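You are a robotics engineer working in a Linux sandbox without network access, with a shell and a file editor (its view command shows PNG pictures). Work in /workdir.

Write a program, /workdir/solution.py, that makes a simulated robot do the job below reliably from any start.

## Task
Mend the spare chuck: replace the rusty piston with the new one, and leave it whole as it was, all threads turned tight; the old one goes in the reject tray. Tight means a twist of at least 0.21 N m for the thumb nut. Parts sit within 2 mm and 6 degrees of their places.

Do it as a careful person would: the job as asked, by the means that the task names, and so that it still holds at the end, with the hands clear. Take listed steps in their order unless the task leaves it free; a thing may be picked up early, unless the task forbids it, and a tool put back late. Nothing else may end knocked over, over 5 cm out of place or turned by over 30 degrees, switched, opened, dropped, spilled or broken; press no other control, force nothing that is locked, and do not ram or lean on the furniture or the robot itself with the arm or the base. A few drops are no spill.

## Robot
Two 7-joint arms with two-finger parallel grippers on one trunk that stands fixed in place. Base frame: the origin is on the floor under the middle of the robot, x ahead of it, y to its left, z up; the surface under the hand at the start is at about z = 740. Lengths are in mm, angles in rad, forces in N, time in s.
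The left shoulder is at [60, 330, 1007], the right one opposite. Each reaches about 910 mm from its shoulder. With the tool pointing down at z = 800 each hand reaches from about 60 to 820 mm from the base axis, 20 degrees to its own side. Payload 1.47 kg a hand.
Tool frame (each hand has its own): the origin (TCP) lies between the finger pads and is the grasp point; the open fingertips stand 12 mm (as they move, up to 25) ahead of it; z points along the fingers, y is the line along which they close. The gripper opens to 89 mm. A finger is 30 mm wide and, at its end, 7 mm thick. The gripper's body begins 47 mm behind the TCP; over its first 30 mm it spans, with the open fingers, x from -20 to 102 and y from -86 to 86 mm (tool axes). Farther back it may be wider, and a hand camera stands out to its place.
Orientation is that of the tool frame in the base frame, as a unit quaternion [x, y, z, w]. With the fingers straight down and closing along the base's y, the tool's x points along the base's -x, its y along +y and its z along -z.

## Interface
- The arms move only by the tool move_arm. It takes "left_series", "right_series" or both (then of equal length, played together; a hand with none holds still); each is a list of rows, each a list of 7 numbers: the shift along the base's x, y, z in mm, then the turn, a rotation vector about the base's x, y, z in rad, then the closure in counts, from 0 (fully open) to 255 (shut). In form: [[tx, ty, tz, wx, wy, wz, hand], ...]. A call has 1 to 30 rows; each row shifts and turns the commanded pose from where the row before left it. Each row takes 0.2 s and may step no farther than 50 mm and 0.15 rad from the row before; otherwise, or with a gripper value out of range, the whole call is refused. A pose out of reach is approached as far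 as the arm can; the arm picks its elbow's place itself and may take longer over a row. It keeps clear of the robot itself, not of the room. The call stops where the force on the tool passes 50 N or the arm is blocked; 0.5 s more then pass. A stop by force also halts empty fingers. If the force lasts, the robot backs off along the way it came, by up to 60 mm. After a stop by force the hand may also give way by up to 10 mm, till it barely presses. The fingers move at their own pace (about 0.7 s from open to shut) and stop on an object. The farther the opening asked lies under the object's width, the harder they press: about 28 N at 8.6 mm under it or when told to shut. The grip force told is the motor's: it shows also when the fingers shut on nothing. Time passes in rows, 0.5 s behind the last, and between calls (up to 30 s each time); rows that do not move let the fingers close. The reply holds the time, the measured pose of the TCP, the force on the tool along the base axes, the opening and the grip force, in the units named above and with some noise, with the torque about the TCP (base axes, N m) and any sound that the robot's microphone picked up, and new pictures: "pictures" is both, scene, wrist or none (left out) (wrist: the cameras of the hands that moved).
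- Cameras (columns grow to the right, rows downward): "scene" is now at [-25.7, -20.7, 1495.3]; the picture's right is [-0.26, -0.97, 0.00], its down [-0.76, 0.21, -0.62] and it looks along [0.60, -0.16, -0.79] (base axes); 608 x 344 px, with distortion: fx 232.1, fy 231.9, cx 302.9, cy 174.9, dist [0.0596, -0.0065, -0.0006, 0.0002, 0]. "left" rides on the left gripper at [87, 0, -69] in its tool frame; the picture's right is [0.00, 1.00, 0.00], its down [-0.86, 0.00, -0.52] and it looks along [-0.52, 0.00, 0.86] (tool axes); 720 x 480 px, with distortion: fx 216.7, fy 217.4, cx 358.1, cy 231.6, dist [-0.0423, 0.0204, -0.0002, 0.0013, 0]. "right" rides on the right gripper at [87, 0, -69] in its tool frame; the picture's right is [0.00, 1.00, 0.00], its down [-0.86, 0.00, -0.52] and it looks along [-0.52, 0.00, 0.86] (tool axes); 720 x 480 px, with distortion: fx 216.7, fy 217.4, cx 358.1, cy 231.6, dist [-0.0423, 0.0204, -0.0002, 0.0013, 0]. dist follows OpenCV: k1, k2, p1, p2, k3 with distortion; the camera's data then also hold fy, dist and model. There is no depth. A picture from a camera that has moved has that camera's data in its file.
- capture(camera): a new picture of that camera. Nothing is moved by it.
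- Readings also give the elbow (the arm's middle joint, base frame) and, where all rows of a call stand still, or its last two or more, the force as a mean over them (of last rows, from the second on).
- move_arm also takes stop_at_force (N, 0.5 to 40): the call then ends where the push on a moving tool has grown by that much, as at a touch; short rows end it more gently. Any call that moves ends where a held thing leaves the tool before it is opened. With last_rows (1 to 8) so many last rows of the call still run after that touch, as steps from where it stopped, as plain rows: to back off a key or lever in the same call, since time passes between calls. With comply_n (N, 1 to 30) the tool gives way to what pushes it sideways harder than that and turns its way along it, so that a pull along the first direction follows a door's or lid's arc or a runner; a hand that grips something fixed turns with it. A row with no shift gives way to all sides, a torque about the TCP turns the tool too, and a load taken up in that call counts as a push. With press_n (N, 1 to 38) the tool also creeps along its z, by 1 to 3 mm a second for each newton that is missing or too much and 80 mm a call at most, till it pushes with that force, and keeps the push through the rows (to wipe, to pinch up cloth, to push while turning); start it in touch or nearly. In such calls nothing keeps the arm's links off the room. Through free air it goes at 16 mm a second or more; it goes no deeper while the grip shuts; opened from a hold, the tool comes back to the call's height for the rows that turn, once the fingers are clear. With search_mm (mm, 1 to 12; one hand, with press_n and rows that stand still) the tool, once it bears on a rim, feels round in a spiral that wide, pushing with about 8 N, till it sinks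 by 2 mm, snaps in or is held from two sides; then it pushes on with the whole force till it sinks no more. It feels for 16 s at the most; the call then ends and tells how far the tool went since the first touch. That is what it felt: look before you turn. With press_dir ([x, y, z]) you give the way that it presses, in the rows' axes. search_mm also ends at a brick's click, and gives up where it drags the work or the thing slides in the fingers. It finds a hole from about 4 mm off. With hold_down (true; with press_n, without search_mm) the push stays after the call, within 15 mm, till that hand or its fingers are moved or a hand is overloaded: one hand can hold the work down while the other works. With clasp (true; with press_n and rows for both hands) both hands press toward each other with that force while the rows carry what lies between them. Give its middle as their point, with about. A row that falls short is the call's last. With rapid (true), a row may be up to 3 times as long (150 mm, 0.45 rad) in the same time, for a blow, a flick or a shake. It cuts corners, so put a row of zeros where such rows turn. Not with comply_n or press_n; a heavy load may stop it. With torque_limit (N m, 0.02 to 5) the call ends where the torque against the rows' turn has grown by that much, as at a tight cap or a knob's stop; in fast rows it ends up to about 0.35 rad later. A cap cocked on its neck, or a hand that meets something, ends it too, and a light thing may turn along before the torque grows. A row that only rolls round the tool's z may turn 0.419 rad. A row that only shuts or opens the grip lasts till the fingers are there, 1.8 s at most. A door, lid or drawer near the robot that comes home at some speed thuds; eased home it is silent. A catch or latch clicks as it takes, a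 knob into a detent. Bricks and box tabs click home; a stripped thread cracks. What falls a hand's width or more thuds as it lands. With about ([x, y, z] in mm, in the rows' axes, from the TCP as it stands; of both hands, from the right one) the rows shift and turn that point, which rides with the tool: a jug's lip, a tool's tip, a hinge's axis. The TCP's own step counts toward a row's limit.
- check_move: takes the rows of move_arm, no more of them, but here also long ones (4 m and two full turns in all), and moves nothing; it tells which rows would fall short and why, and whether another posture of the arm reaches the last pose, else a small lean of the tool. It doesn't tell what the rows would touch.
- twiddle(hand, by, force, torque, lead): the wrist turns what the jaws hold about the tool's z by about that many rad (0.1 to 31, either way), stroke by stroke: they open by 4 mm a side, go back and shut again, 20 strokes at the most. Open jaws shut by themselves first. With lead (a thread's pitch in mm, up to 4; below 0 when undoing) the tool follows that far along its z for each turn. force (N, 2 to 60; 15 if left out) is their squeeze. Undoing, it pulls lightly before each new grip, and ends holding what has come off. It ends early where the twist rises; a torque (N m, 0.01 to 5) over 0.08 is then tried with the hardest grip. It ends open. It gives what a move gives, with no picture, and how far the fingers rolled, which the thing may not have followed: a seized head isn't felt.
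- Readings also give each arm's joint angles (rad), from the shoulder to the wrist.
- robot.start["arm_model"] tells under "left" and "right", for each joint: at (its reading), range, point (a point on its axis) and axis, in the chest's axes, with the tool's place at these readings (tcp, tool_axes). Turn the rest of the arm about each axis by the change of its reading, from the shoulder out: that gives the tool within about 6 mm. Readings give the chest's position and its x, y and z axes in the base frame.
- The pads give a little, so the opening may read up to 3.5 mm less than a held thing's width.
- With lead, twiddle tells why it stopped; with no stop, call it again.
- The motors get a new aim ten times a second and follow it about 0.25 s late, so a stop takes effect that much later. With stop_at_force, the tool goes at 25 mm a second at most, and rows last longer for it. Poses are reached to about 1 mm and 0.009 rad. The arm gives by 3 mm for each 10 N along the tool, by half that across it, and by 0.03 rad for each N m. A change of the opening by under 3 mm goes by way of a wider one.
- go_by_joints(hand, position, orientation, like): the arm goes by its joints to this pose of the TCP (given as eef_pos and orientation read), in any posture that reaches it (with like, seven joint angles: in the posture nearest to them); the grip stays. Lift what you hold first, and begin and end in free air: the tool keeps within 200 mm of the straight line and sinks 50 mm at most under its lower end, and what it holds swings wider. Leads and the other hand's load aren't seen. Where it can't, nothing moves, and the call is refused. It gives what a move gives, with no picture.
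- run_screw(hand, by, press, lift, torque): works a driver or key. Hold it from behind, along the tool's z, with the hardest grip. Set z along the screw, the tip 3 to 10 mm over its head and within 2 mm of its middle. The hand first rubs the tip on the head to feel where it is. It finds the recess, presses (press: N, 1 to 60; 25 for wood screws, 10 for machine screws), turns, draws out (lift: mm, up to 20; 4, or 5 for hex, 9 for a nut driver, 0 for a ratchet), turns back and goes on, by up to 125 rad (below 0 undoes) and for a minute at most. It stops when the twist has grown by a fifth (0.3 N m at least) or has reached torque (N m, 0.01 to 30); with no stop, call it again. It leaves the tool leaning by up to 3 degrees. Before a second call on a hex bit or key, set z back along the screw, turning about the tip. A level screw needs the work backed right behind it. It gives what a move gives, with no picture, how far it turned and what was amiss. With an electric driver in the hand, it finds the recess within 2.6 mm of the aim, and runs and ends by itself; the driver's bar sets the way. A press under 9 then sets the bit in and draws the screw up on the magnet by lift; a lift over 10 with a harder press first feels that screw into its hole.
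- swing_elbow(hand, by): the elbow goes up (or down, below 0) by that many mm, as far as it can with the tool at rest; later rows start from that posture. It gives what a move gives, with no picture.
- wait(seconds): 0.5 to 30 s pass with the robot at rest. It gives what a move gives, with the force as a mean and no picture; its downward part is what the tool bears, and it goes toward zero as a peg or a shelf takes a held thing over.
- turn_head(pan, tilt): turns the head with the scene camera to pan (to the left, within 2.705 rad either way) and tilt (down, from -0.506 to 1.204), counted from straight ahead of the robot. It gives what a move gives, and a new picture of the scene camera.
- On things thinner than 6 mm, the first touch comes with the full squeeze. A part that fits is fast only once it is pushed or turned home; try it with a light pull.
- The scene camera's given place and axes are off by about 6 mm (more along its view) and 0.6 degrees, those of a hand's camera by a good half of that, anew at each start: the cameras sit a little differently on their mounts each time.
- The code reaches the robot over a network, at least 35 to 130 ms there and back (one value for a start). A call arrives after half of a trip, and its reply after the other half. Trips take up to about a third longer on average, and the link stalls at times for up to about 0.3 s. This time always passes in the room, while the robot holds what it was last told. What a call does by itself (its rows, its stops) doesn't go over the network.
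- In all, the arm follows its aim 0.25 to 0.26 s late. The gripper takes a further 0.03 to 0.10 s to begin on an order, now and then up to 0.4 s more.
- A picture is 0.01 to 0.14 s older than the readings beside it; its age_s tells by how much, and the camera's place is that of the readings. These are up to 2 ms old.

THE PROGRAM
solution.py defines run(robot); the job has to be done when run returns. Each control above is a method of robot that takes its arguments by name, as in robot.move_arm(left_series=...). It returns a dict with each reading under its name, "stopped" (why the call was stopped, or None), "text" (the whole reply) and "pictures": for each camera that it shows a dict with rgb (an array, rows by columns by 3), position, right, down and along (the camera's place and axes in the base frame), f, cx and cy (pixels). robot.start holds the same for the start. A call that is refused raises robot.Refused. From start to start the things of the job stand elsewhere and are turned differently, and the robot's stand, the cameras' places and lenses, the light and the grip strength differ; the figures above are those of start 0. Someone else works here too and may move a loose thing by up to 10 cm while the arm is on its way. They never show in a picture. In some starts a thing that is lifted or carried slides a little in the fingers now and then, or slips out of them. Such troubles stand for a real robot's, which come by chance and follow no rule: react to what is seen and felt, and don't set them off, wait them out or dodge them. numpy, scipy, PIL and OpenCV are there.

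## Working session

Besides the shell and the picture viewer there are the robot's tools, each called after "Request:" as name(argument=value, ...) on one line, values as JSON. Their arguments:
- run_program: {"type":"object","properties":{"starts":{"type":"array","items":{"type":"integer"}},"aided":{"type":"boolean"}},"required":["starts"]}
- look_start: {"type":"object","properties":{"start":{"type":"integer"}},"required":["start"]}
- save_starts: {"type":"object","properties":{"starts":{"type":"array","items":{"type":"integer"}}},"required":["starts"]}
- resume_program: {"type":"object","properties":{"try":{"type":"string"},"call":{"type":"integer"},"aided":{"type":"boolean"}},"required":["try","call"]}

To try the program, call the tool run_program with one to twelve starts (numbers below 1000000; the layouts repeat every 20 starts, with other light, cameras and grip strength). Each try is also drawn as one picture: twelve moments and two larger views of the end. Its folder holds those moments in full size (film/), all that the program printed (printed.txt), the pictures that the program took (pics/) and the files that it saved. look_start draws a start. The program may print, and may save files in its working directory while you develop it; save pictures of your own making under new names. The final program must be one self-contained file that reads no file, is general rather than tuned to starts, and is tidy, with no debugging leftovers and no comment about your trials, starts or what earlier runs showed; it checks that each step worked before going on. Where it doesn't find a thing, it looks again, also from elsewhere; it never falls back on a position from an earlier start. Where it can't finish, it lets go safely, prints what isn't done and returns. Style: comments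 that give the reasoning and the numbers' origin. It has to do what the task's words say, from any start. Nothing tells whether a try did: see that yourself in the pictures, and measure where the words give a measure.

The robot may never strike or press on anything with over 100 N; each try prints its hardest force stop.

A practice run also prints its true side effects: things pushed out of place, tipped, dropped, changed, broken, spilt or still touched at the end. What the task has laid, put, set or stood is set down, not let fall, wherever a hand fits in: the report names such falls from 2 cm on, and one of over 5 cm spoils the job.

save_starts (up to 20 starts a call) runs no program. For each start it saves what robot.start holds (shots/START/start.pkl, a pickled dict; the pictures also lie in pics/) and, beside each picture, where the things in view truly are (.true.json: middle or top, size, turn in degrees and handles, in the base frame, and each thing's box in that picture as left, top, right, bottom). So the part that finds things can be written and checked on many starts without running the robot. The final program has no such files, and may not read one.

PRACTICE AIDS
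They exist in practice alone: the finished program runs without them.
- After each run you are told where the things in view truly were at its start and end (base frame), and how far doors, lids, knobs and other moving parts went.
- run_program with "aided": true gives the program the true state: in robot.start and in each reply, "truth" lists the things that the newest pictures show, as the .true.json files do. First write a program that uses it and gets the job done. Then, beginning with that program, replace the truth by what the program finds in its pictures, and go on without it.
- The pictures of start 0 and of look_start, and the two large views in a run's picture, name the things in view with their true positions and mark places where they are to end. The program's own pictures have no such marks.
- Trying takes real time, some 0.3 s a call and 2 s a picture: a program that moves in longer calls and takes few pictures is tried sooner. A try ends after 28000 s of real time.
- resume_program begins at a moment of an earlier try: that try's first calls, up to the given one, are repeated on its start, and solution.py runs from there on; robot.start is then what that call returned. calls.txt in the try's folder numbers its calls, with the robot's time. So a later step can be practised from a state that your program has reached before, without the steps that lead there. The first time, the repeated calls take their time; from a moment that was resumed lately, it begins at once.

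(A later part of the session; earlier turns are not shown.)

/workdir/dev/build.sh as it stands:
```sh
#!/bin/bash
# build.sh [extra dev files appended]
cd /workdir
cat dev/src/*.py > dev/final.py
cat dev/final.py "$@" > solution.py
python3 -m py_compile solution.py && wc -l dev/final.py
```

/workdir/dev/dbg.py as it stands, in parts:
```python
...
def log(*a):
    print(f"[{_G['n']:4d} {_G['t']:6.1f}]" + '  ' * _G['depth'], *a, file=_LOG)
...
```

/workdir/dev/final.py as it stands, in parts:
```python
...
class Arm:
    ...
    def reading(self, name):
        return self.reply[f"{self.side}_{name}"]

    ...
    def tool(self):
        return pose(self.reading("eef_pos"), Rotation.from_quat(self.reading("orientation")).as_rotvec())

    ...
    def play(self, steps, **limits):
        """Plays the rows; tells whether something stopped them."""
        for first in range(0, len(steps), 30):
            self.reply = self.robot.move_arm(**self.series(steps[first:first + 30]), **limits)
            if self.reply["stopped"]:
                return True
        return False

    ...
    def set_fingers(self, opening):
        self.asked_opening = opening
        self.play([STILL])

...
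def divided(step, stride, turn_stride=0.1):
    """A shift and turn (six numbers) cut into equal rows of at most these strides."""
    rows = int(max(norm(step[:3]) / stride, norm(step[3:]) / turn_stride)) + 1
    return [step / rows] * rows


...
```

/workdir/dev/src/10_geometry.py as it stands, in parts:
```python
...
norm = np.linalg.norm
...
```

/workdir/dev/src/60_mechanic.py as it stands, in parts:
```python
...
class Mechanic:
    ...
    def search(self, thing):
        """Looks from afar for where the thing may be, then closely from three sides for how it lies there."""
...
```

```bash
cd /workdir && cat > dev/lg.sh <<'EOF'
#!/bin/bash
# lg.sh run from to [all] : log between call numbers
f=/workdir/runs/$1/log.txt
awk -v a=$2 -v b=$3 '{n=substr($0,2,4)+0; if(n>=a&&n<=b) print}' $f | if [ -z "$4" ]; then grep -v '\] *\. ' | grep -v 'travel\|settle\|parking_place\|roll_to\|> lower\|> comes_off\|> carry_over'; else cat; fi | sed 's/  */ /g' | cut -c1-${W:-200}
EOF
chmod +x dev/lg.sh; for s in 0 1 2 3 4 5; do echo == $s; grep 'SETBACK\|IN HAND' runs/012_start$s/log.txt | sed "s/  */ /g; s/'[0-9]*://g; s/'//g; s/ yaw [-0-9.]*//g" | cut -c1-200; done
```

```text
== 0
[ 59 120.8] IN HAND thumb nut [0.69, 0.66, 0.02, 0.05, 0.24] (0.3,0.3,-29.4 tilt 0.3) -> (0.4,0.8,-30.2 tilt 0.3) | thumb nut err [ 1.2 0.5 -0.5] tilt 0
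[ 109 217.0] IN HAND thumb nut [0.56, 0.61, 0.00, 0.01, 0.25] (0.4,0.7,-29.1 tilt 0.2) -> (0.4,0.6,-30.3 tilt 0.2) | thumb nut err [0.9 0.2 1.2] tilt 0
[ 130 250.3] IN HAND cover [0.61, 0.61, 0.23, 0.15, 0.15] (0.2,0.0,-24.3 tilt 0.0) -> (0.2,-0.5,-24.5 tilt 0.0) | chuck cov err [0.6 0.4 0. ] tilt 0
[ 151 282.5] IN HAND spring pack [0.80, 0.30, 0.12, 0.15, 0.15] (-1.1,-0.4,-36.1 tilt 0.0) -> (-1.1,-0.2,-35.3 tilt 0.0) | disc spri err [0.2 0.4 0.9] tilt 0
[ 169 311.8] IN HAND rusty piston [0.48, 0.36, 0.19, 0.33, 0.25] (0.9,-0.4,-48.1 tilt 0.2) -> (0.9,-0.6,-48.2 tilt 0.2) | rusty pis err [ 0.4 -0.1 -0.6] tilt 1
[ 190 342.9] IN HAND new piston [0.60, 0.56, 0.20, 0.22, 0.23] (1.0,-0.1,-49.3 tilt 0.1) -> (1.0,-0.1,-49.4 tilt 0.1) | new pisto err [-0.3 0. -1.1] tilt 0
[ 198 354.1] SETBACK the new piston is not on its seat
[ 212 381.3] SETBACK no hand can get at the new piston
[ 226 435.5] SETBACK no hand can get at the new piston
[ 240 490.1] SETBACK no hand can get at the new piston
[ 254 545.2] SETBACK no hand can get at the new piston
[ 268 599.6] SETBACK no hand can get at the new piston
[ 282 654.9] SETBACK no hand can get at the new piston
[ 296 709.3] SETBACK no hand can get at the new piston
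== 1
[ 58 121.1] IN HAND thumb nut [0.04, 0.69, 0.70, 0.05, 0.05] (0.2,0.4,-29.6 tilt 0.2) -> (0.2,0.6,-33.0 tilt 0.2) | thumb nut err [-0.2 0.4 -0.1] tilt 0
[ 109 213.9] IN HAND thumb nut [0.04, 0.77, 0.75, 0.02, 0.10] (0.2,0.5,-29.0 tilt 0.3) -> (0.2,0.5,-32.1 tilt 0.3) | thumb nut err [ 0.6 -0.9 -1.1] tilt 1
[ 110 216.4] SETBACK the thumb nut slipped out of the fingers
[ 139 264.6] IN HAND thumb nut [0.74, 0.73, 0.02, 0.14, 0.21] (-0.1,0.3,-28.6 tilt 0.2) -> (-0.1,0.4,-29.1 tilt 0.2) | thumb nut err [ 0. -0.4 -0.6] tilt 0
[ 156 292.2] IN HAND cover [0.44, 0.44, 0.12, 0.12, 0.11] (0.5,0.2,-25.0 tilt 0.5) -> (0.5,0.4,-25.3 tilt 0.5) | chuck cov err [ 0.3 -1. -0.1] tilt 0
[ 173 319.6] IN HAND spring pack [0.68, 0.64, 0.15, 0.12, 0.13] (0.1,0.3,-36.0 tilt 0.2) -> (0.1,0.4,-36.1 tilt 0.2) | disc spri err [-0.1 0.3 0.3] tilt 0
[ 195 351.8] IN HAND rusty piston [0.64, 0.36, 0.27, 0.40, 0.38] (0.9,0.4,-48.6 tilt 0.0) -> (0.9,0.3,-48.4 tilt 0.0) | rusty pis err [ 0.3 0.5 -0.6] tilt 0
[ 210 376.8] SETBACK the new piston slipped out of the fingers
[ 232 414.5] SETBACK the fingers did not close on the new piston
[ 256 458.9] IN HAND new piston [0.45, 0.34, 0.27, 0.34, 0.29] (0.5,0.4,-47.8 tilt 0.2) -> (0.5,0.3,-47.4 tilt 0.2) | new pisto err [ 0.1 -0.2 0.1] tilt 0
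[ 279 492.3] IN HAND spring pack [0.69, 0.09, 0.15, 0.14, 0.11] (0.2,0.4,-35.7 tilt 0.2) -> (0.2,0.6,-34.9 tilt 0.2) | disc spri err [0.6 0.9 0.8] tilt 0
[ 304 530.0] IN HAND cover [0.68, 0.69, 0.35, 0.24, 0.24] (0.7,0.2,-24.2 tilt 0.1) -> (0.7,0.5,-26.3 tilt 0.1) | chuck cov err [0.7 0.6 0.4] tilt 0
[ 329 582.3] IN HAND thumb nut [0.73, 0.70, 0.07, 0.30, 0.20] (0.9,0.5,-28.9 tilt 0.2) -> (0.9,0.3,-28.8 tilt 0.2) | thumb nut err [ 0.2 -0. 0.1] tilt 1
== 2
[ 64 132.4] IN HAND thumb nut [0.65, 0.65, 0.01, 0.14, 0.21] (-0.6,-1.1,-29.0 tilt 0.3) -> (-0.6,-1.3,-29.8 tilt 0.3) | thumb nut err [-1.1 0.7 1. ] tilt 0
[ 117 232.1] IN HAND thumb nut [0.70, 0.70, 0.01, 0.14, 0.15] (0.3,-0.5,-29.6 tilt 0.2) -> (0.3,-0.6,-30.4 tilt 0.2) | thumb nut err [-0.8 0.4 0.7] tilt 0
[ 132 258.0] IN HAND cover [0.51, 0.48, 0.29, 0.18, 0.17] (0.7,-0.5,-24.2 tilt 0.1) -> (0.7,-0.9,-24.6 tilt 0.1) | chuck cov err [-0.8 -0.5 -0.8] tilt 0
[ 153 288.9] IN HAND spring pack [0.66, 0.55, 0.16, 0.15, 0.17] (-0.6,-0.6,-35.2 tilt 0.4) -> (-0.6,-0.6,-34.9 tilt 0.4) | disc spri err [-0.7 0.5 -0. ] tilt 0
[ 172 318.2] IN HAND rusty piston [0.65, 0.37, 0.41, 0.40, 0.40] (0.9,-0.9,-48.7 tilt 0.3) -> (0.9,-0.8,-49.0 tilt 0.3) | rusty pis err [-0.7 -0.3 -1.1] tilt 1
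[ 193 350.9] IN HAND new piston [0.56, 0.50, 0.33, 0.41, 0.41] (0.8,-0.8,-48.6 tilt 0.2) -> (0.8,-0.8,-49.0 tilt 0.2) | new pisto err [-1.4 -0.7 -0.1] tilt 0
[ 218 386.5] IN HAND spring pack [0.71, 0.64, 0.18, 0.18, 0.15] (0.4,-0.4,-35.8 tilt 0.2) -> (0.4,-0.8,-36.1 tilt 0.2) | disc spri err [-1. 0.3 -0.5] tilt 0
[ 242 423.7] IN HAND cover [0.61, 0.32, 0.22, 0.20, 0.18] (0.2,-0.8,-24.4 tilt 0.3) -> (0.2,-0.5,-24.2 tilt 0.3) | chuck cov err [-0.6 -0. 0.4] tilt 0
[ 267 459.1] IN HAND thumb nut [0.72, 0.61, 0.06, 0.20, 0.28] (0.5,-0.1,-29.1 tilt 0.3) -> (0.5,-0.7,-29.4 tilt 0.3) | thumb nut err [-0.6 0.1 -0.2] tilt 0
== 3
[ 57 122.8] IN HAND thumb nut [0.10, 0.52, 0.56, 0.03, 0.09] (0.5,-0.4,-28.8 tilt 0.3) -> (0.5,-0.1,-31.4 tilt 0.3) | thumb nut err [ 0.3 -1.5 0.4] tilt 2
[ 104 213.0] IN HAND thumb nut [0.62, 0.64, 0.02, 0.02, 0.20] (0.7,-0.2,-28.6 tilt 0.3) -> (0.7,-0.0,-29.6 tilt 0.3) | thumb nut err [ 0.4 -0.5 0.5] tilt 0
[ 125 243.2] IN HAND cover [0.67, 0.33, 0.25, 0.19, 0.12] (0.6,0.2,-24.1 tilt 0.2) -> (0.6,0.5,-23.4 tilt 0.2) | chuck cov err [0.3 0.2 0.5] tilt 0
[ 146 274.7] IN HAND spring pack [0.62, 0.59, 0.17, 0.17, 0.13] (-0.5,-0.2,-35.1 tilt 0.1) -> (-0.5,-0.2,-35.1 tilt 0.1) | disc spri err [ 0.1 -0.7 -0.3] tilt 0
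[ 168 307.2] IN HAND rusty piston [0.53, 0.35, 0.20, 0.35, 0.25] (-0.4,0.1,-47.1 tilt 0.3) -> (-0.4,0.6,-46.7 tilt 0.3) | rusty pis err [ 0.6 -0.2 0.8] tilt 0
[ 187 336.9] IN HAND new piston [0.51, 0.31, 0.24, 0.35, 0.33] (0.0,-0.1,-48.0 tilt 0.3) -> (0.0,-0.3,-48.1 tilt 0.3) | new pisto err [ 0.4 -1.3 -0. ] tilt 0
[ 214 374.1] IN HAND spring pack [0.61, 0.11, 0.18, 0.14, 0.14] (0.9,-0.1,-36.6 tilt 0.0) -> (0.9,-0.0,-36.3 tilt 0.0) | disc spri err [-0.4 0. 0.7] tilt 0
[ 234 408.3] IN HAND cover [0.60, 0.31, 0.25, 0.28, 0.25] (0.6,0.2,-24.6 tilt 0.1) -> (0.6,0.2,-24.1 tilt 0.1) | chuck cov err [ 0.3 -1.1 0.7] tilt 0
[ 260 444.0] IN HAND thumb nut [0.71, 0.07, 0.03, 0.20, 0.24] (0.3,0.2,-29.0 tilt 0.3) -> (0.3,0.1,-28.9 tilt 0.3) | thumb nut err [ 0.6 -0.8 -0.1] tilt 0
== 4
[ 62 125.0] IN HAND thumb nut [0.12, 0.73, 0.70, 0.04, 0.16] (-0.7,0.4,-28.3 tilt 0.4) -> (-0.7,0.8,-31.0 tilt 0.4) | thumb nut err [ 0.9 -0.6 -0.3] tilt 0
[ 109 214.8] IN HAND thumb nut [0.04, 0.74, 0.76, 0.09, 0.03] (0.4,0.5,-28.5 tilt 0.3) -> (0.4,0.9,-32.1 tilt 0.3) | thumb nut err [ 1. -1.7 -1.3] tilt 1
[ 130 246.1] IN HAND cover [0.60, 0.30, 0.19, 0.16, 0.13] (0.4,1.0,-24.5 tilt 0.5) -> (0.4,1.1,-24.2 tilt 0.5) | chuck cov err [1.4 0.4 0. ] tilt 0
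[ 131 247.5] SETBACK something is in the way under the cover
[ 133 253.6] IN HAND cover [0.47, 0.34, 0.27, 0.22, 0.16] (0.4,1.1,-24.2 tilt 0.5) -> (0.4,0.8,-24.2 tilt 0.5) | chuck cov err [ 0.9 -0.5 0.6] tilt 1
[ 150 281.4] IN HAND cover [0.62, 0.35, 0.19, 0.18, 0.15] (-0.0,0.9,-24.9 tilt 0.1) -> (-0.0,0.8,-24.4 tilt 0.1) | chuck cov err [1.4 0.5 0.8] tilt 0
[ 166 308.3] IN HAND spring pack [0.62, 0.57, 0.16, 0.15, 0.17] (-0.0,0.2,-35.8 tilt 0.3) -> (-0.0,0.7,-36.2 tilt 0.3) | disc spri err [ 0.7 -0.1 -1. ] tilt 0
[ 188 340.4] IN HAND rusty piston [0.62, 0.34, 0.27, 0.37, 0.36] (-2.0,1.5,-48.5 tilt 0.1) -> (-2.0,1.0,-48.3 tilt 0.1) | rusty pis err [ 1.4 0.9 -0.4] tilt 0
[ 195 352.9] SETBACK the new piston is not where it was expected
[ 225 401.6] IN HAND new piston [0.43, 0.31, 0.23, 0.35, 0.30] (0.0,0.5,-48.7 tilt 0.2) -> (0.0,0.5,-48.3 tilt 0.2) | new pisto err [0.5 0.7 0.5] tilt 0
[ 247 434.8] IN HAND spring pack [0.65, 0.11, 0.16, 0.13, 0.11] (0.8,0.6,-35.3 tilt 0.4) -> (0.8,0.6,-34.9 tilt 0.4) | disc spri err [0.9 0.5 0.7] tilt 0
[ 267 468.6] IN HAND cover [0.61, 0.52, 0.16, 0.20, 0.20] (-0.6,0.6,-24.3 tilt 0.4) -> (-0.6,0.6,-23.9 tilt 0.4) | chuck cov err [ 1. 0.6 -0. ] tilt 0
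[ 291 503.8] IN HAND thumb nut [0.71, 0.60, 0.05, 0.21, 0.24] (0.5,0.2,-28.8 tilt 0.1) -> (0.5,0.5,-29.0 tilt 0.1) | thumb nut err [ 0.6 -0.1 0.1] tilt 0
== 5
[ 59 121.9] IN HAND thumb nut [0.63, 0.62, 0.02, 0.04, 0.22] (-0.2,0.2,-28.9 tilt 0.2) -> (-0.2,0.1,-30.0 tilt 0.2) | thumb nut err [-0.1 0.7 0.2] tilt 0
[ 107 211.8] IN HAND thumb nut [0.59, 0.70, 0.02, 0.03, 0.15] (0.2,0.3,-29.1 tilt 0.1) -> (0.3,0.3,-31.0 tilt 0.1) | thumb nut err [-0.1 0.2 0.2] tilt 0
[ 128 244.3] IN HAND cover [0.63, 0.37, 0.21, 0.24, 0.24] (-0.1,-0.1,-24.6 tilt 0.1) -> (-0.1,-0.1,-24.5 tilt 0.1) | chuck cov err [ 0. 0.6 -0.2] tilt 0
[ 149 275.0] IN HAND spring pack [0.77, 0.34, 0.14, 0.15, 0.14] (-0.5,0.0,-35.7 tilt 0.2) -> (-0.5,0.2,-35.3 tilt 0.2) | disc spri err [0.2 1. 0.5] tilt 0
[ 150 278.1] SETBACK something is in the way under the spring pack
[ 151 282.3] SETBACK the spring pack slipped out of the fingers
[ 182 338.0] IN HAND spring pack [0.65, 0.63, 0.18, 0.12, 0.18] (1.1,0.5,-28.3 tilt 0.1) -> (1.1,-0.2,-28.7 tilt 0.1) | disc spri err [-0. -0. -0.7] tilt 0
[ 200 366.8] IN HAND rusty piston [0.49, 0.33, 0.20, 0.35, 0.34] (1.2,0.0,-49.1 tilt 0.2) -> (1.2,0.3,-48.6 tilt 0.2) | rusty pis err [0. 0.6 0.7] tilt 0
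[ 232 430.1] IN HAND new piston [0.45, 0.23, 0.57, 0.58, 0.42] (0.8,-0.5,-48.6 tilt 0.2) -> (0.8,-0.8,-55.1 tilt 0.2) | new pisto err [ 1.4 -0.4 -8.2] tilt 0
[ 251 461.1] IN HAND spring pack [0.51, 0.38, 0.10, 0.10, 0.10] (0.9,-0.9,-35.5 tilt 0.1) -> (0.9,-0.5,-35.4 tilt 0.1) | disc spri err [0.9 0. 0.6] tilt 0
[ 276 497.3] SETBACK the cover slipped out of the fingers
[ 302 544.3] IN HAND cover [0.58, 0.23, 0.19, 0.23, 0.14] (0.9,-0.0,-24.5 tilt 0.3) -> (0.9,0.6,-23.9 tilt 0.3) | chuck cov err [ 0.7 -1.1 0.3] tilt 0
[ 326 578.4] IN HAND thumb nut [0.74, 0.04, 0.04, 0.19, 0.26] (1.4,0.5,-29.6 tilt 0.5) -> (1.4,0.5,-29.0 tilt 0.5) | thumb nut err [ 0.4 -0.7 0.1] tilt 0
[ 332 583.4] SETBACK the thumb nut is held off the wrists axis
[ 334 587.1] IN HAND thumb nut [0.77, 0.77, 0.02, 0.10, 0.20] (1.4,0.5,-29.0 tilt 0.5) -> (1.4,0.3,-29.7 tilt 0.5) | thumb nut err [ 0.4 -1.2 -0.5] tilt 1
[ 352 614.0] SETBACK the thumb nut slipped out of the fingers
[ 403 660.0] SETBACK the thumb nut slipped out of the fingers
[ 433 713.3] IN HAND thumb nut [0.51, 0.19, 0.03, 0.17, 0.26] (4.1,0.5,-32.1 tilt 0.2) -> (4.1,0.5,-32.1 tilt 0.2) | thumb nut err [ 0.5 -1.4 -0.2] tilt 2
[ 438 717.5] SETBACK the thumb nut is held off the wrists axis
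[ 440 722.0] IN HAND thumb nut [0.71, 0.01, 0.04, 0.18, 0.16] (4.1,0.5,-32.1 tilt 0.2) -> (4.1,0.8,-31.6 tilt 0.2) | thumb nut err [ 0.5 -1.6 -0.5] tilt 2
[ 461 753.9] IN HAND thumb nut [0.72, 0.35, 0.02, 0.17, 0.23] (0.9,-0.1,-28.6 tilt 0.3) -> (0.9,0.5,-28.4 tilt 0.3) | thumb nut err [ 0.4 -1.1 0.4] tilt 1
```

```bash
cd /workdir && dev/lg.sh 012_start0 189 226; echo; dev/lg.sh 012_start2 267 460 | grep -v twist | head -40; dev/lg.sh 012_start2 267 460 | grep twist | awk '{printf "%s ", $NF}'
```

```text
[ 189 341.9] < carry_over = (610.3,0.3,760.0 tilt 0.0 yaw 89.8) 
[ 190 342.9] IN HAND new piston ['52:0.60', '53:0.56', '54:0.20', '55:0.22', '56:0.23'] (1.0,-0.1,-49.3 tilt 0.1 yaw 0.2) -> (1.0,-0.1,-49.4 tilt 0.1 yaw 0.2) | new pisto err [-0.3 0. -1.1] tilt 0
[ 190 342.9] FIT57 BODY 1 [pic34] 1 score 0.64 (610.0,0.6,740.0 tilt 0.0 yaw 89.9) moved [ 0.26 0.25 -0. ] 
[ 193 345.4] < line_up = [(610.0,0.6,760.0 tilt 0.0 yaw 89.9),(610.0,-0.4,809.4 tilt 179.9 yaw -90.3)] 
[ 194 349.6] < lower = -0.333 
[ 194 349.6] > let_go (610.0,0.6,760.0 tilt 0.0 yaw 89.9)
[ 198 354.1] FIT58 PISTON 1 [pic35] 1 score 0.52 (610.3,2.6,760.0 tilt 0.0 yaw 89.9) moved [ 2.05 -0.25 0. ] | new pisto err [ 0.3 2.6 -0.8] tilt 0
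[ 198 354.1] SETBACK the new piston is not on its seat
[ 198 354.1] > recover 
[ 200 355.7] > search new piston
[ 206 370.0] < sightings new piston [pic36,pic37,pic38] = [(947.5,-465.0,740.0 tilt 0.0 yaw 0.0),(797.5,-155.0,740.0 tilt 0.0 yaw 0.0),(707.5,220.0,740.0 tilt 0.0 yaw 0.0),..8] 
[ 212 381.3] < sightings new piston [pic39,pic40,pic41] = [(817.5,-167.5,740.0 tilt 0.0 yaw 0.0),(252.5,122.5,740.0 tilt 0.0 yaw 0.0),(252.5,292.5,740.0 tilt 0.0 yaw 0.0),..8] 
[ 212 381.3] FIT59 PISTON 1 [pic39,pic40,pic41] 17 score 0.52 (612.2,0.9,742.2 tilt 2.0 yaw -0.0) moved [ 1.89 -1.77 2.24] | new pisto err [ 1.3 0.8 -18.5] tilt 0
[ 212 381.3] FIT60 PISTON 1 [pic39,pic40,pic41] 1 score 0.46 (611.0,0.7,740.0 tilt 0.0 yaw -0.0) moved [-1.15 -0.12 -0. ] | new pisto err [ 1. 0.7 -20.8] tilt 0
[ 212 381.3] < recognise new piston [pic39,pic40,pic41] (610.3,2.6,740.0 tilt 0.0 yaw 0.0) = True cpu 1.8
[ 212 381.3] > put_on new piston
[ 212 381.3] > pick_up new piston [(610.3,0.3,760.0 tilt 0.0 yaw 89.8)..36]
[ 212 381.3] SETBACK no hand can get at the new piston
[ 212 381.3] > recover 
[ 214 412.8] > search new piston
[ 220 425.0] < sightings new piston [pic42,pic43,pic44] = [(947.5,-465.0,740.0 tilt 0.0 yaw 0.0),(795.0,-155.0,740.0 tilt 0.0 yaw 0.0),(947.5,465.0,740.0 tilt 0.0 yaw 0.0),..8] 
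[ 226 435.5] < sightings new piston [pic45,pic46,pic47] = [(817.5,-170.0,740.0 tilt 0.0 yaw 0.0),(252.5,122.5,740.0 tilt 0.0 yaw 0.0),(255.0,285.0,740.0 tilt 0.0 yaw 0.0),..8] 
[ 226 435.5] FIT61 PISTON 1 [pic45,pic46,pic47] 17 score 0.51 (613.0,1.4,741.1 tilt 3.5 yaw -0.0) moved [2.01 0.66 1.11] | new pisto err [ 1.8 0.8 -19.7] tilt 0
[ 226 435.5] < recognise new piston [pic45,pic46,pic47] (611.0,0.7,740.0 tilt 0.0 yaw 0.0) = True cpu 2.0
[ 226 435.5] > put_on new piston
[ 226 435.5] > pick_up new piston [(610.3,0.3,760.0 tilt 0.0 yaw 89.8)..36]
[ 226 435.5] SETBACK no hand can get at the new piston
[ 226 435.5] > recover 

[ 267 459.1] IN HAND thumb nut ['79:0.72', '80:0.61', '81:0.06', '82:0.20', '83:0.28'] (0.5,-0.1,-29.1 tilt 0.3 yaw 0.1) -> (0.5,-0.7,-29.4 tilt 0.3 yaw 0.1) | thumb nut err [-0.6 0.1 -0.2] tilt 0
[ 267 459.1] FIT84 BODY 4 [pic46] 1 score 0.64 (559.2,99.7,740.0 tilt 0.0 yaw 90.1) moved [-0.23 0.16 0. ] 
[ 269 460.9] < line_up = [(559.3,39.7,790.0 tilt 0.0 yaw -69.9),(559.8,40.3,819.4 tilt 179.7 yaw 110.0)] 
[ 269 460.9] > screw_on thumb nut (559.3,39.7,790.0 tilt 0.0 yaw -69.9) (559.8,40.3,819.4 tilt 179.7 yaw 110.0)
[ 270 462.6] < lower = -0.244 
[ 273 468.4] < comes_off = False 
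[ 301 527.1] > tighten thumb nut
[ 351 570.7] < tighten = False 
[ 355 576.0] > tighten thumb nut
[ 405 620.7] < tighten = False 
[ 409 626.4] > tighten thumb nut
[ 459 670.3] < tighten = True 
[ 459 670.3] > let_go (559.3,39.7,790.0 tilt 0.0 yaw -69.9)
[ 459 670.3] Traceback (most recent call last):
-0.005 0.045 0.065 0.082 0.083 0.135 0.105 0.147 0.263 0.245 0.170 0.217 0.007 0.030 0.070 0.315 0.240 0.255 0.148 0.050 -0.012 0.075 0.203 0.190 -0.003 0.025 -0.020 0.203 0.245 0.233 0.193 0.098 -0.017 -0.055 0.295 0.258 
```

```bash
cd /workdir && W=260 dev/lg.sh 012_start3 262 345 all | grep -v '\. [lr] 1 \[0. 0. 0. 0. 0. 0.\]' | head -70
```

```text
[ 262 445.7] . l 1 [ 0.63 0.31 -1.68 0. 0. -0. ] -> [610.7, 39.1, 830.4] F [-0.4, -0.1, -0.7] M [-0.03, -0.01, -0.01] op 29.7 28.2 J7 1.841 
[ 263 446.4] . l 1 [-0.42 0.38 -0.7 -0. 0. -0. ] -> [610.8, 40.1, 829.1] F [0.3, -0.3, 0.2] M [-0.02, 0.0, 0.05] op 29.7 27.6 J7 1.84 
[ 264 447.2] . l 1 [-0.49 -0.32 0.21 0. 0. -0. ] -> [611.0, 40.1, 830.1] F [-0.2, -0.6, -1.9] M [0.01, -0.01, 0.03] op 29.7 27.4 J7 1.843 
[ 265 447.9] . l 1 [-0.63 -0.32 -0.49 -0. -0. -0. ] -> [609.4, 38.9, 828.5] F [-0.1, -0.2, -0.5] M [-0.01, -0.05, -0.02] op 29.7 27.5 J7 1.834 
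[ 266 448.7] . l 1 [ 0.49 0.52 0.63 0.01 -0. -0. ] -> [610.5, 39.8, 829.5] F [-0.1, -0.1, -0.6] M [0.0, 0.0, 0.0] op 29.7 28.1 J7 1.84 
[ 266 448.7] < line_up = [(610.2,39.5,790.0 tilt 0.0 yaw -70.0),(610.1,39.6,818.9 tilt 179.7 yaw 109.7)] 
[ 266 448.7] > screw_on thumb nut (610.2,39.5,790.0 tilt 0.0 yaw -70.0) (610.1,39.6,818.9 tilt 179.7 yaw 109.7)
[ 266 448.7] > lower (610.1,39.6,826.4 tilt 179.7 yaw 109.7) 1.200
[ 267 450.8] . l 9 [ 0. 0. -9.1 0. 0. 0. ] {'stop_at_force': 5} -> [610.1, 39.7, 826.8] F [0.4, -0.3, 0.5] M [-0.05, 0.05, -0.03] op 29.7 27.5 J7 1.84 stopped in row 8 (left hand): the force on the tool changed by as much as was asked; the commanded pose now l
[ 267 450.8] < lower = 0.396 
[ 268 453.7] . l 12 [ 0. 0. -0.94 0. 0. -4.74] {'torque_limit': 0.2} -> [610.4, 40.0, 825.7] F [0.3, -0.4, 0.2] M [-0.02, -0.04, 0.04] op 29.7 28.1 J7 -2.679 
[ 268 453.7] < roll_to left -2.900 1.250 = 0.754 
[ 268 453.7] > comes_off 
[ 269 455.2] . l 6 [0. 0. 5. 0. 0. 0.] {'stop_at_force': 5} -> [610.3, 40.1, 825.7] F [-0.2, 1.2, -0.3] M [-0.04, -0.02, -0.06] op 29.7 27.8 J7 -2.677 stopped in row 4 (left hand): the force on the tool changed by as much as was asked; the commanded pose now l
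[ 270 455.9] < comes_off = False 
[ 272 460.2] . l 14 [0. 0. 0. 0. 0. 5.58] -> [610.3, 40.8, 824.5] F [1.5, 0.7, -0.9] M [-0.06, 0.0, -0.01] op 39.7 0.1 J7 2.665 
[ 272 460.2] < roll_to left 2.900 = 0.887 
[ 274 464.5] . l 14 [ 0. 0. -1.11 0. 0. -5.57] {'torque_limit': 0.12} -> [610.1, 40.1, 824.1] F [-0.5, -0.1, 0.9] M [0.01, -0.03, -0.04] op 29.7 14.1 J7 -2.676 
[ 274 464.5] < roll_to left -2.900 1.250 = 0.887 
[ 276 468.9] . l 14 [0. 0. 0. 0. 0. 5.58] -> [609.9, 38.7, 824.6] F [0.0, -0.1, 0.9] M [-0.03, -0.01, -0.02] op 40.2 0.2 J7 2.674 
[ 276 468.9] < roll_to left 2.900 = 0.888 
[ 278 473.2] . l 14 [ 0. 0. -1.11 0. 0. -5.57] {'torque_limit': 0.12} -> [610.5, 40.1, 823.5] F [-1.4, -0.2, 4.2] M [0.16, 0.01, 0.03] op 29.1 12.5 J7 -2.684 
[ 278 473.2] < roll_to left -2.900 1.250 = 0.889 
[ 280 477.9] . l 14 [0. 0. 0. 0. 0. 5.59] -> [610.2, 39.9, 821.8] F [0.3, 0.2, 1.1] M [0.03, 0.0, 0.01] op 40.5 0.0 J7 2.691 
[ 280 477.9] < roll_to left 2.900 = 0.892 
[ 282 482.7] . l 14 [ 0. 0. -1.11 0. 0. -5.58] {'torque_limit': 0.12} -> [609.8, 40.0, 820.4] F [-2.4, 1.3, 1.1] M [-0.01, 0.03, 0.01] op 29.8 16.3 J7 -2.684 
[ 282 482.7] < roll_to left -2.900 1.250 = 0.890 
[ 284 487.0] . l 14 [0. 0. 0. 0. 0. 5.58] -> [610.5, 39.6, 821.2] F [0.0, -0.7, 0.4] M [-0.01, -0.02, 0.02] op 40.3 0.0 J7 2.677 
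[ 284 487.0] < roll_to left 2.900 = 0.887 
[ 286 491.4] . l 14 [ 0. 0. -1.11 0. 0. -5.58] {'torque_limit': 0.12} -> [610.4, 40.0, 819.8] F [2.9, 0.0, 0.3] M [-0.13, -0.05, 0.01] op 29.4 16.3 J7 -2.688 
[ 286 491.4] < roll_to left -2.900 1.250 = 0.888 
[ 288 495.8] . l 14 [0. 0. 0. 0. 0. 5.59] -> [610.6, 39.9, 819.5] F [0.7, 0.8, 0.7] M [0.02, 0.03, -0.01] op 39.9 0.2 J7 2.69 
[ 288 495.8] < roll_to left 2.900 = 0.890 
[ 290 500.5] . l 14 [ 0. 0. -1.11 0. 0. -5.59] {'torque_limit': 0.12} -> [610.9, 40.5, 818.6] F [4.2, -0.2, -0.1] M [0.0, -0.02, -0.03] op 28.7 12.9 J7 -2.688 
[ 290 500.5] < roll_to left -2.900 1.250 = 0.890 
[ 292 504.8] . l 14 [0. 0. 0. 0. 0. 5.59] -> [609.6, 39.0, 818.5] F [0.9, -0.1, 0.2] M [0.01, 0.02, 0.0] op 40.5 0.0 J7 2.686 
[ 292 504.8] < roll_to left 2.900 = 0.889 
[ 294 509.2] . l 14 [ 0. 0. -1.11 0. 0. -5.58] {'torque_limit': 0.12} -> [609.8, 40.0, 816.6] F [0.2, 0.8, 0.5] M [-0.09, -0.02, 0.0] op 29.1 15.0 J7 -2.375 stopped in row 14 (left hand): the torque grew by the amount asked; the commanded pose is now the measu
[ 294 509.2] < roll_to left -2.900 1.250 = 0.835 
[ 294 509.2] > tighten thumb nut
[ 296 512.4] . l 8 [0. 0. 0. 0. 0. 2.88] -> [609.9, 39.7, 816.7] F [0.6, 0.0, -0.1] M [0.0, 0.0, -0.02] op 40.3 0.1 J7 0.356 
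[ 296 512.4] < roll_to left 0.500 = 0.458 
[ 299 514.6] < twist left = -0.003 
[ 301 517.5] . l 3 [ 0. 0. 0. 0. 0. -0.08] -> [609.8, 40.2, 816.5] F [0.5, 0.3, -3.3] M [-0.03, -0.04, 0.04] op 29.4 27.9 J7 0.279 
[ 304 519.8] < twist left = 0.037 
[ 305 520.9] . l 3 [ 0. 0. 0. 0. 0. -0.08] -> [609.8, 40.2, 816.5] F [0.5, -0.7, -3.8] M [0.03, -0.01, 0.09] op 29.4 27.9 J7 0.206 
[ 308 523.2] < twist left = 0.057 
[ 309 524.4] . l 3 [ 0. 0. 0. 0. 0. -0.08] -> [609.8, 40.2, 816.5] F [0.3, 0.0, -3.9] M [0.05, 0.03, 0.13] op 29.4 27.6 J7 0.127 
[ 312 526.6] < twist left = 0.083 
[ 313 527.8] . l 3 [ 0. 0. 0. 0. 0. -0.08] -> [609.9, 40.2, 816.5] F [-2.6, 0.7, -0.3] M [-0.02, 0.02, 0.22] op 29.4 27.7 J7 0.056 
[ 316 530.0] < twist left = 0.128 
[ 317 531.2] . l 3 [ 0. 0. 0. 0. 0. -0.08] -> [610.5, 40.0, 816.5] F [-1.4, -1.1, -1.2] M [0.14, 0.05, 0.18] op 29.4 27.8 J7 -0.033 
[ 320 533.7] < twist left = 0.075 
[ 321 534.8] . l 3 [ 0. 0. 0. 0. 0. -0.08] -> [610.4, 40.0, 816.6] F [0.6, 0.3, 0.0] M [0.05, 0.0, 0.19] op 29.4 27.4 J7 -0.106 
[ 324 537.1] < twist left = 0.085 
[ 325 538.3] . l 3 [ 0. 0. 0. 0. 0. -0.08] -> [610.3, 39.9, 816.7] F [1.3, -0.2, -0.1] M [0.04, -0.01, 0.1] op 29.3 27.6 J7 -0.18 
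[ 328 540.7] < twist left = 0.060 
[ 329 541.8] . l 3 [ 0. 0. 0. 0. 0. -0.08] -> [610.4, 39.9, 816.8] F [1.0, 0.1, -0.1] M [-0.03, 0.0, 0.26] op 28.6 27.1 J7 -0.248 
[ 332 544.1] < twist left = 0.105 
[ 333 545.2] . l 3 [ 0. 0. 0. 0. 0. -0.08] -> [610.2, 39.9, 816.9] F [0.2, 0.9, -0.8] M [-0.06, 0.09, 0.3] op 28.6 27.3 J7 -0.328 
[ 336 547.5] < twist left = 0.228 
[ 337 548.7] . l 3 [ 0. 0. 0. 0. 0. -0.08] -> [610.3, 39.8, 817.0] F [-0.1, -0.1, -0.9] M [-0.15, 0.06, 0.44] op 29.2 26.8 J7 -0.398 
[ 340 550.9] < twist left = 0.270 
[ 341 552.1] . l 3 [ 0. 0. 0. 0. 0. -0.08] -> [610.2, 39.7, 817.3] F [-1.6, 2.5, -0.2] M [-0.03, -0.01, 0.44] op 29.2 27.4 J7 -0.48 
[ 344 554.4] < twist left = 0.275 
[ 344 554.4] < tighten = True 
[ 344 554.4] > let_go (610.2,39.5,790.0 tilt 0.0 yaw -70.0)
[ 344 554.4] Traceback (most recent call last):
```

```bash
cd /workdir && cat > dev/tw.py <<'EOF'
import sys,re
for r in sys.argv[1:]:
    on=False; out=''
    for l in open(f'runs/{r}/log.txt'):
        if '> tighten' in l: on=True; out+='\n  '
        if '< tighten' in l: on=False
        if 'torque_limit' in l and 'stopped' in l: out+='\n  STOP '+l.split('->')[1][:100]
        if on and re.search(r'\] *\. ',l):
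            m=re.search(r'M \[(.*?)\] op (\S+) (\S+) J7 (\S+)',l); mz=float(m.group(1).split(',')[2])
            turn=float(re.search(r'\. [lr] \d+ \[(.*?)\]',l).group(1).split()[5])
            out+=(f' |{float(m.group(4)):.2f}: ' if turn else ' ')+f'{mz*100:.0f}'
    print(r,out)
EOF
python3 dev/tw.py 012_start{1,2,3,4,5}; for s in 1 2 4 5; do grep 'roll_to.*1.250' runs/012_start$s/log.txt | tail -10 | awk '{printf "%s:%s ", $(NF-3),$NF}'; echo; done
```

```text
012_start1 
  STOP  [559.8, -9.4, 817.1] F [-1.6, -0.7, 1.6] M [-0.02, -0.05, -0.17] op 29.6 24.0 J7 1.847 stopped in r
   1 |0.58: -1 2 -3 0 2 |0.51: 20 18 2 13 |0.43: 11 11 7 4 |0.36: 9 3 8 11 |0.29: 29 19 29 10 |0.22: 40 33 15 6 |0.15: 34 39 20 20 |0.07: 37 28 8 25 |-0.01: 32 29 9 21 |-0.08: 26 4 24 10 |-0.16: 21 0 15 13 |-0.23: 7 -2 -2 10
  STOP  [558.9, -9.2, 817.0] F [-0.7, 1.1, -0.6] M [-0.03, -0.02, -0.04] op 29.3 24.1 J7 2.567 stopped in r
   2 |0.61: 0 -2 -4 2 2 |0.55: 36 24 26 17 |0.47: 31 17 14 17 |0.40: 23 25 12 13 |0.32: 21 18 -2 4 |0.25: 14 -1 5 10 |0.18: 23 16 -13 -11 |0.10: 32 34 33 15 |0.02: 34 23 14 27 |-0.05: 28 34 10 5 |-0.12: 23 5 9 14 |-0.20: 20 16 -7 14
  STOP  [559.8, -9.9, 816.7] F [1.0, 0.7, -0.1] M [0.06, -0.1, -0.22] op 29.1 21.1 J7 2.697 stopped in row 
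   2 |0.61: 2 -1 -1 3 -16 |0.55: 44 24 9 7 |0.47: 26 26 1 19 |0.39: 25 22 0 2 |0.32: 24 1 16 -2 |0.25: 12 12 -6 -2 |0.17: 13 -6 -18 1 |0.10: 35 19 22 23 |0.02: 41 22 24 32 |-0.05: 29 29 32 10 |-0.13: 14 0 1 16 |-0.20: 20 2 15 -6
  STOP  [558.8, -9.4, 816.4] F [-0.7, 1.7, 0.3] M [-0.15, 0.08, -0.2] op 29.7 22.1 J7 2.677 stopped in row 
   -3 |0.61: -1 1 1 2 -2 |0.56: 38 13 15 19 |0.47: 37 29 21 20 |0.39: 33 28 5 9 |0.32: 25 5 25 12 |0.25: 20 10 15 -8 |0.17: 12 -4 1 -9 |0.10: 19 11 9 -5 |0.04: 48 23 25 23 |-0.04: 30 24 8 9 |-0.13: 30 27 13 16 |-0.20: 26 23 3 4
  STOP  [560.2, -10.4, 816.4] F [-1.4, 0.3, 0.9] M [0.0, 0.07, -0.12] op 29.5 21.7 J7 2.421 stopped in row 
   -3 |0.60: -3 -1 -2 -1 -18 |0.54: 32 16 5 2 |0.46: 43 26 23 36
012_start2 
  STOP  [560.1, 39.9, 817.3] F [2.0, -1.8, 0.2] M [-0.02, -0.11, 0.0] op 28.8 12.6 J7 1.904 stopped in row 
   -3 |0.61: 0 2 -4 0 -5 |0.54: 9 3 6 0 |0.47: 11 7 7 1 |0.39: 17 8 4 4 |0.32: 14 4 14 1 |0.24: 20 15 13 6 |0.17: 23 9 9 1 |0.10: 31 13 3 12 |0.03: 43 37 13 12 |-0.04: 37 22 21 18 |-0.12: 30 12 15 11 |-0.18: 30 11 23 23
  STOP  [559.8, 40.5, 817.8] F [-0.5, -0.6, -0.3] M [-0.08, 0.08, -0.13] op 29.6 15.2 J7 2.58 stopped in ro
   0 |0.67: 0 0 2 1 -19 |0.60: 11 11 1 -11 |0.52: 24 8 -7 3 |0.45: 48 26 30 22 |0.38: 28 32 16 20 |0.30: 33 27 24 18 |0.23: 20 23 9 7 |0.15: 18 7 -8 3 |0.08: 2 -3 -9 5 |0.01: 26 2 9 -7 |-0.07: 22 23 9 27 |-0.14: 29 16 13 18
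  STOP  [559.4, 40.8, 817.4] F [0.2, -0.3, 0.6] M [0.03, -0.02, -0.16] op 29.9 15.6 J7 2.628 stopped in row
   -1 |0.67: -1 1 1 -2 1 |0.60: 18 0 -5 -3 |0.53: 6 0 -10 -4 |0.46: 27 26 5 23 |0.39: 41 15 28 14 |0.31: 39 24 18 12 |0.23: 26 26 13 12 |0.16: 24 -3 10 8 |0.08: 10 -11 5 -11 |0.01: 10 1 -3 -30 |-0.07: 38 42 34 4 |-0.14: 43 20 20 20
012_start3 
  STOP  [609.8, 40.0, 816.6] F [0.2, 0.8, 0.5] M [-0.09, -0.02, 0.0] op 29.1 15.0 J7 -2.375 stopped in row 
   1 |0.36: -2 0 1 0 -1 |0.28: 4 2 3 6 |0.21: 9 8 1 5 |0.13: 13 8 4 8 |0.06: 22 12 8 9 |-0.03: 18 10 6 -4 |-0.11: 19 18 0 -3 |-0.18: 10 2 3 9 |-0.25: 26 9 3 4 |-0.33: 30 25 19 17 |-0.40: 44 36 17 11 |-0.48: 44 29 11 26
012_start4 
  STOP  [560.0, 40.5, 816.8] F [-1.1, -0.2, 1.1] M [-0.03, 0.11, -0.12] op 29.0 13.3 J7 1.7 stopped in row 
   2 |0.60: -1 -4 -3 -4 6 |0.54: 37 16 13 9 |0.46: 12 21 15 7 |0.39: 14 19 15 -3 |0.32: 17 14 2 -8 |0.24: 9 3 -9 -14 |0.17: 32 20 15 17 |0.11: 49 24 24 20
012_start5 
  STOP  [610.3, -60.0, 818.0] F [0.8, 1.3, 0.0] M [0.01, -0.01, -0.05] op 29.1 13.5 J7 -2.562 stopped in ro
   -1 |0.29: 0 1 0 0 3 |0.21: 26 8 12 17 |0.15: 33 17 10 5 |0.08: 26 14 13 7 |-0.00: 22 8 11 3 |-0.08: 17 3 0 -4 |-0.15: 13 1 16 -7 |-0.22: 28 13 5 16 |-0.28: 42 16 3 4 |-0.36: 37 16 18 17 |-0.45: 29 10 19 11 |-0.53: 26 10 4 7
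  STOP  [610.5, -60.5, 817.7] F [0.4, -1.4, -0.1] M [-0.01, -0.07, 0.03] op 29.5 12.4 J7 2.662 stopped in r
   5 |0.59: 0 -1 1 1 -4 |0.52: 33 7 16 16 |0.45: 21 18 -1 18 |0.38: 22 -9 -18 18 |0.29: 15 0 -13 5 |0.22: 26 12 -9 -15 |0.15: 45 23 27 18 |0.08: 35 19 30 18 |0.00: 32 29 18 11 |-0.07: 21 11 14 9 |-0.15: 15 10 5 5 |-0.23: 14 -1 -3 -14
  STOP  [609.7, -59.9, 817.6] F [2.2, -0.2, 0.2] M [-0.09, 0.13, -0.02] op 29.1 13.5 J7 2.623 stopped in ro
   1 |0.59: 0 -4 3 -3 11 |0.53: 27 26 8 -1 |0.45: 17 -5 18 -10 |0.37: 14 0 15 -17 |0.30: 16 -7 12 -8 |0.23: 17 -11 -16 4 |0.16: 40 16 17 15 |0.09: 39 30 20 15 |0.01: 33 6 13 8 |-0.07: 17 10 3 12 |-0.14: 22 12 7 1 |-0.21: 14 13 -1 2
  STOP  [609.3, -59.3, 817.3] F [-0.4, 0.0, 0.3] M [-0.03, -0.03, -0.03] op 29.8 14.1 J7 2.545 stopped in r
   0 |0.59: 1 2 3 2 12 |0.53: 28 7 2 32 |0.46: 27 27 1 26 |0.38: 26 19 14 2 |0.30: 20 2 -8 12 |0.23: 7 -14 7 -6 |0.16: 23 5 5 7 |0.09: 47 26 30 16 |0.01: 34 20 24 18 |-0.07: 31 12 20 9 |-0.13: 22 10 11 10 |-0.22: 16 9 1 1
  STOP  [608.9, -58.5, 817.4] F [0.7, -0.1, -0.1] M [0.07, -0.05, 0.07] op 29.6 15.4 J7 2.48 stopped in row
   1 |0.60: 0 -1 1 1 -6 |0.54: 38 19 6 34 |0.46: 29 11 23 7 |0.38: 26 21 2 -1 |0.31: 21 4 5 -8 |0.24: 10 2 -6 -14 |0.17: 26 5 11 -24 |0.10: 45 28 29 27
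2.900:0.869 2.900:0.871 -2.900:0.750 -2.900:0.864 -2.900:0.865 -2.900:0.862 -2.900:0.864 -2.900:0.863 -2.900:0.863 -2.900:0.113 
2.900:0.859 2.900:0.860 -2.900:0.850 -2.900:0.851 -2.900:0.855 -2.900:0.853 -2.900:0.851 -2.900:0.851 -2.900:0.852 -2.900:0.093 
2.900:0.879 2.900:0.880 -2.900:0.799 -2.900:0.854 -2.900:0.853 -2.900:0.854 -2.900:0.854 -2.900:0.855 -2.900:0.853 -2.900:0.133 
2.900:0.884 2.900:0.884 2.900:0.885 -2.900:0.782 -2.900:0.873 -2.900:0.875 -2.900:0.874 -2.900:0.875 -2.900:0.875 -2.900:0.870 
```

```bash
cd /workdir && cat > dev/x_tight.py <<'EOF'

def run(robot):
    arm = Arm.__new__(Arm); arm.robot, arm.side, arm.reply = robot, 'left', robot.start
    arm.asked_opening = 24
    def yaw():
        T = arm.reply['truth']; T = T if isinstance(T, list) else T['things']
        t = min((t for t in T if t['name'] == 'thumb nut'), key=lambda t: norm(t['centre'] - arm.tool[:3, 3]))
        return t['yaw']
    def st(a):
        arm.play(divided(np.array([0, 0, 0, 0, 0, a]), 1, 0.03), pictures='wrist')
        return f"{arm.reading('moment')[2]*100:.0f}@{yaw():.0f}"
    arm.set_fingers(40); print(st(0)); arm.play(divided(np.array([0, 0, 0, 0, 0, 2.88]), 1, 0.4)); print(st(0))
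    arm.set_fingers(18); print('grip', st(0))
    print('on', *[st(-0.08) for _ in range(20)])
    arm.set_fingers(40); print('open', st(0))
    arm.set_fingers(18); print('grip', st(0))
    print('off', *[st(0.02) for _ in range(22)])
EOF
dev/build.sh dev/x_tight.py; sed -n 293,296p runs/012_start3/calls.txt | cut -c1-150
```

```text
1308 dev/final.py
293 505.8 s move_arm
294 509.2 s move_arm
295 510.2 s move_arm
296 512.4 s move_arm
```

Request:
resume_program(try="012_start3", call=294, aided=true)

```text
start 3: the program ran to its end; ended at 562 s after 52 calls; force stops 0; side effects: pc nut2 is still touched; picture: runs/013_start3/film.png
truly, at the start (base frame, mm): new piston middle [491.0, 117.0, 764.0], turned -114.0 degrees; chuck cover middle [610.0, 100.0, 791.0], turned -90.0 degrees; thumb nut middle [610.0, 160.0, 799.0], turned -90.0 degrees; thumb nut middle [610.0, 40.0, 799.0], turned -90.0 degrees; rusty piston middle [610.0, 100.0, 784.0], turned -90.0 degrees; reject tray top [585.0, -150.0, 744.0], turned -90.0 degrees; reject tray middle [585.0, -150.0, 752.0], turned -90.0 degrees
truly, at the end (base frame, mm): chuck cover middle [610.0, 101.0, 791.0], turned -90.0 degrees; thumb nut middle [510.0, 191.0, 749.0], turned -75.0 degrees; thumb nut middle [610.0, 40.0, 799.0], turned -61.0 degrees; rusty piston middle [570.0, -152.0, 767.0], turned -110.0 degrees; reject tray top [585.0, -150.0, 744.0], turned -90.0 degrees; leaflet middle [794.0, 56.0, 873.0], turned -79.0 degrees; reject tray middle [585.0, -150.0, 752.0], turned -90.0 degrees
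0@-40
0@-40
grip 4@-40
on 8@-45 9@-49 18@-54 30@-58 20@-60 16@-60 12@-60 18@-60 41@-62 37@-64 43@-68 38@-68 21@-68 23@-68 18@-68 9@-68 32@-68 41@-69 35@-69 24@-69
open -1@-69
grip -2@-69
off -22@-69 -17@-69 -6@-69 -21@-69 -12@-69 -14@-69 -13@-69 -9@-68 -5@-68 -7@-68 1@-68 -15@-68 -22@-68 -30@-68 -33@-68 -43@-67 -37@-67 -25@-66 -32@-65 -40@-64 -18@-62 -14@-61
```

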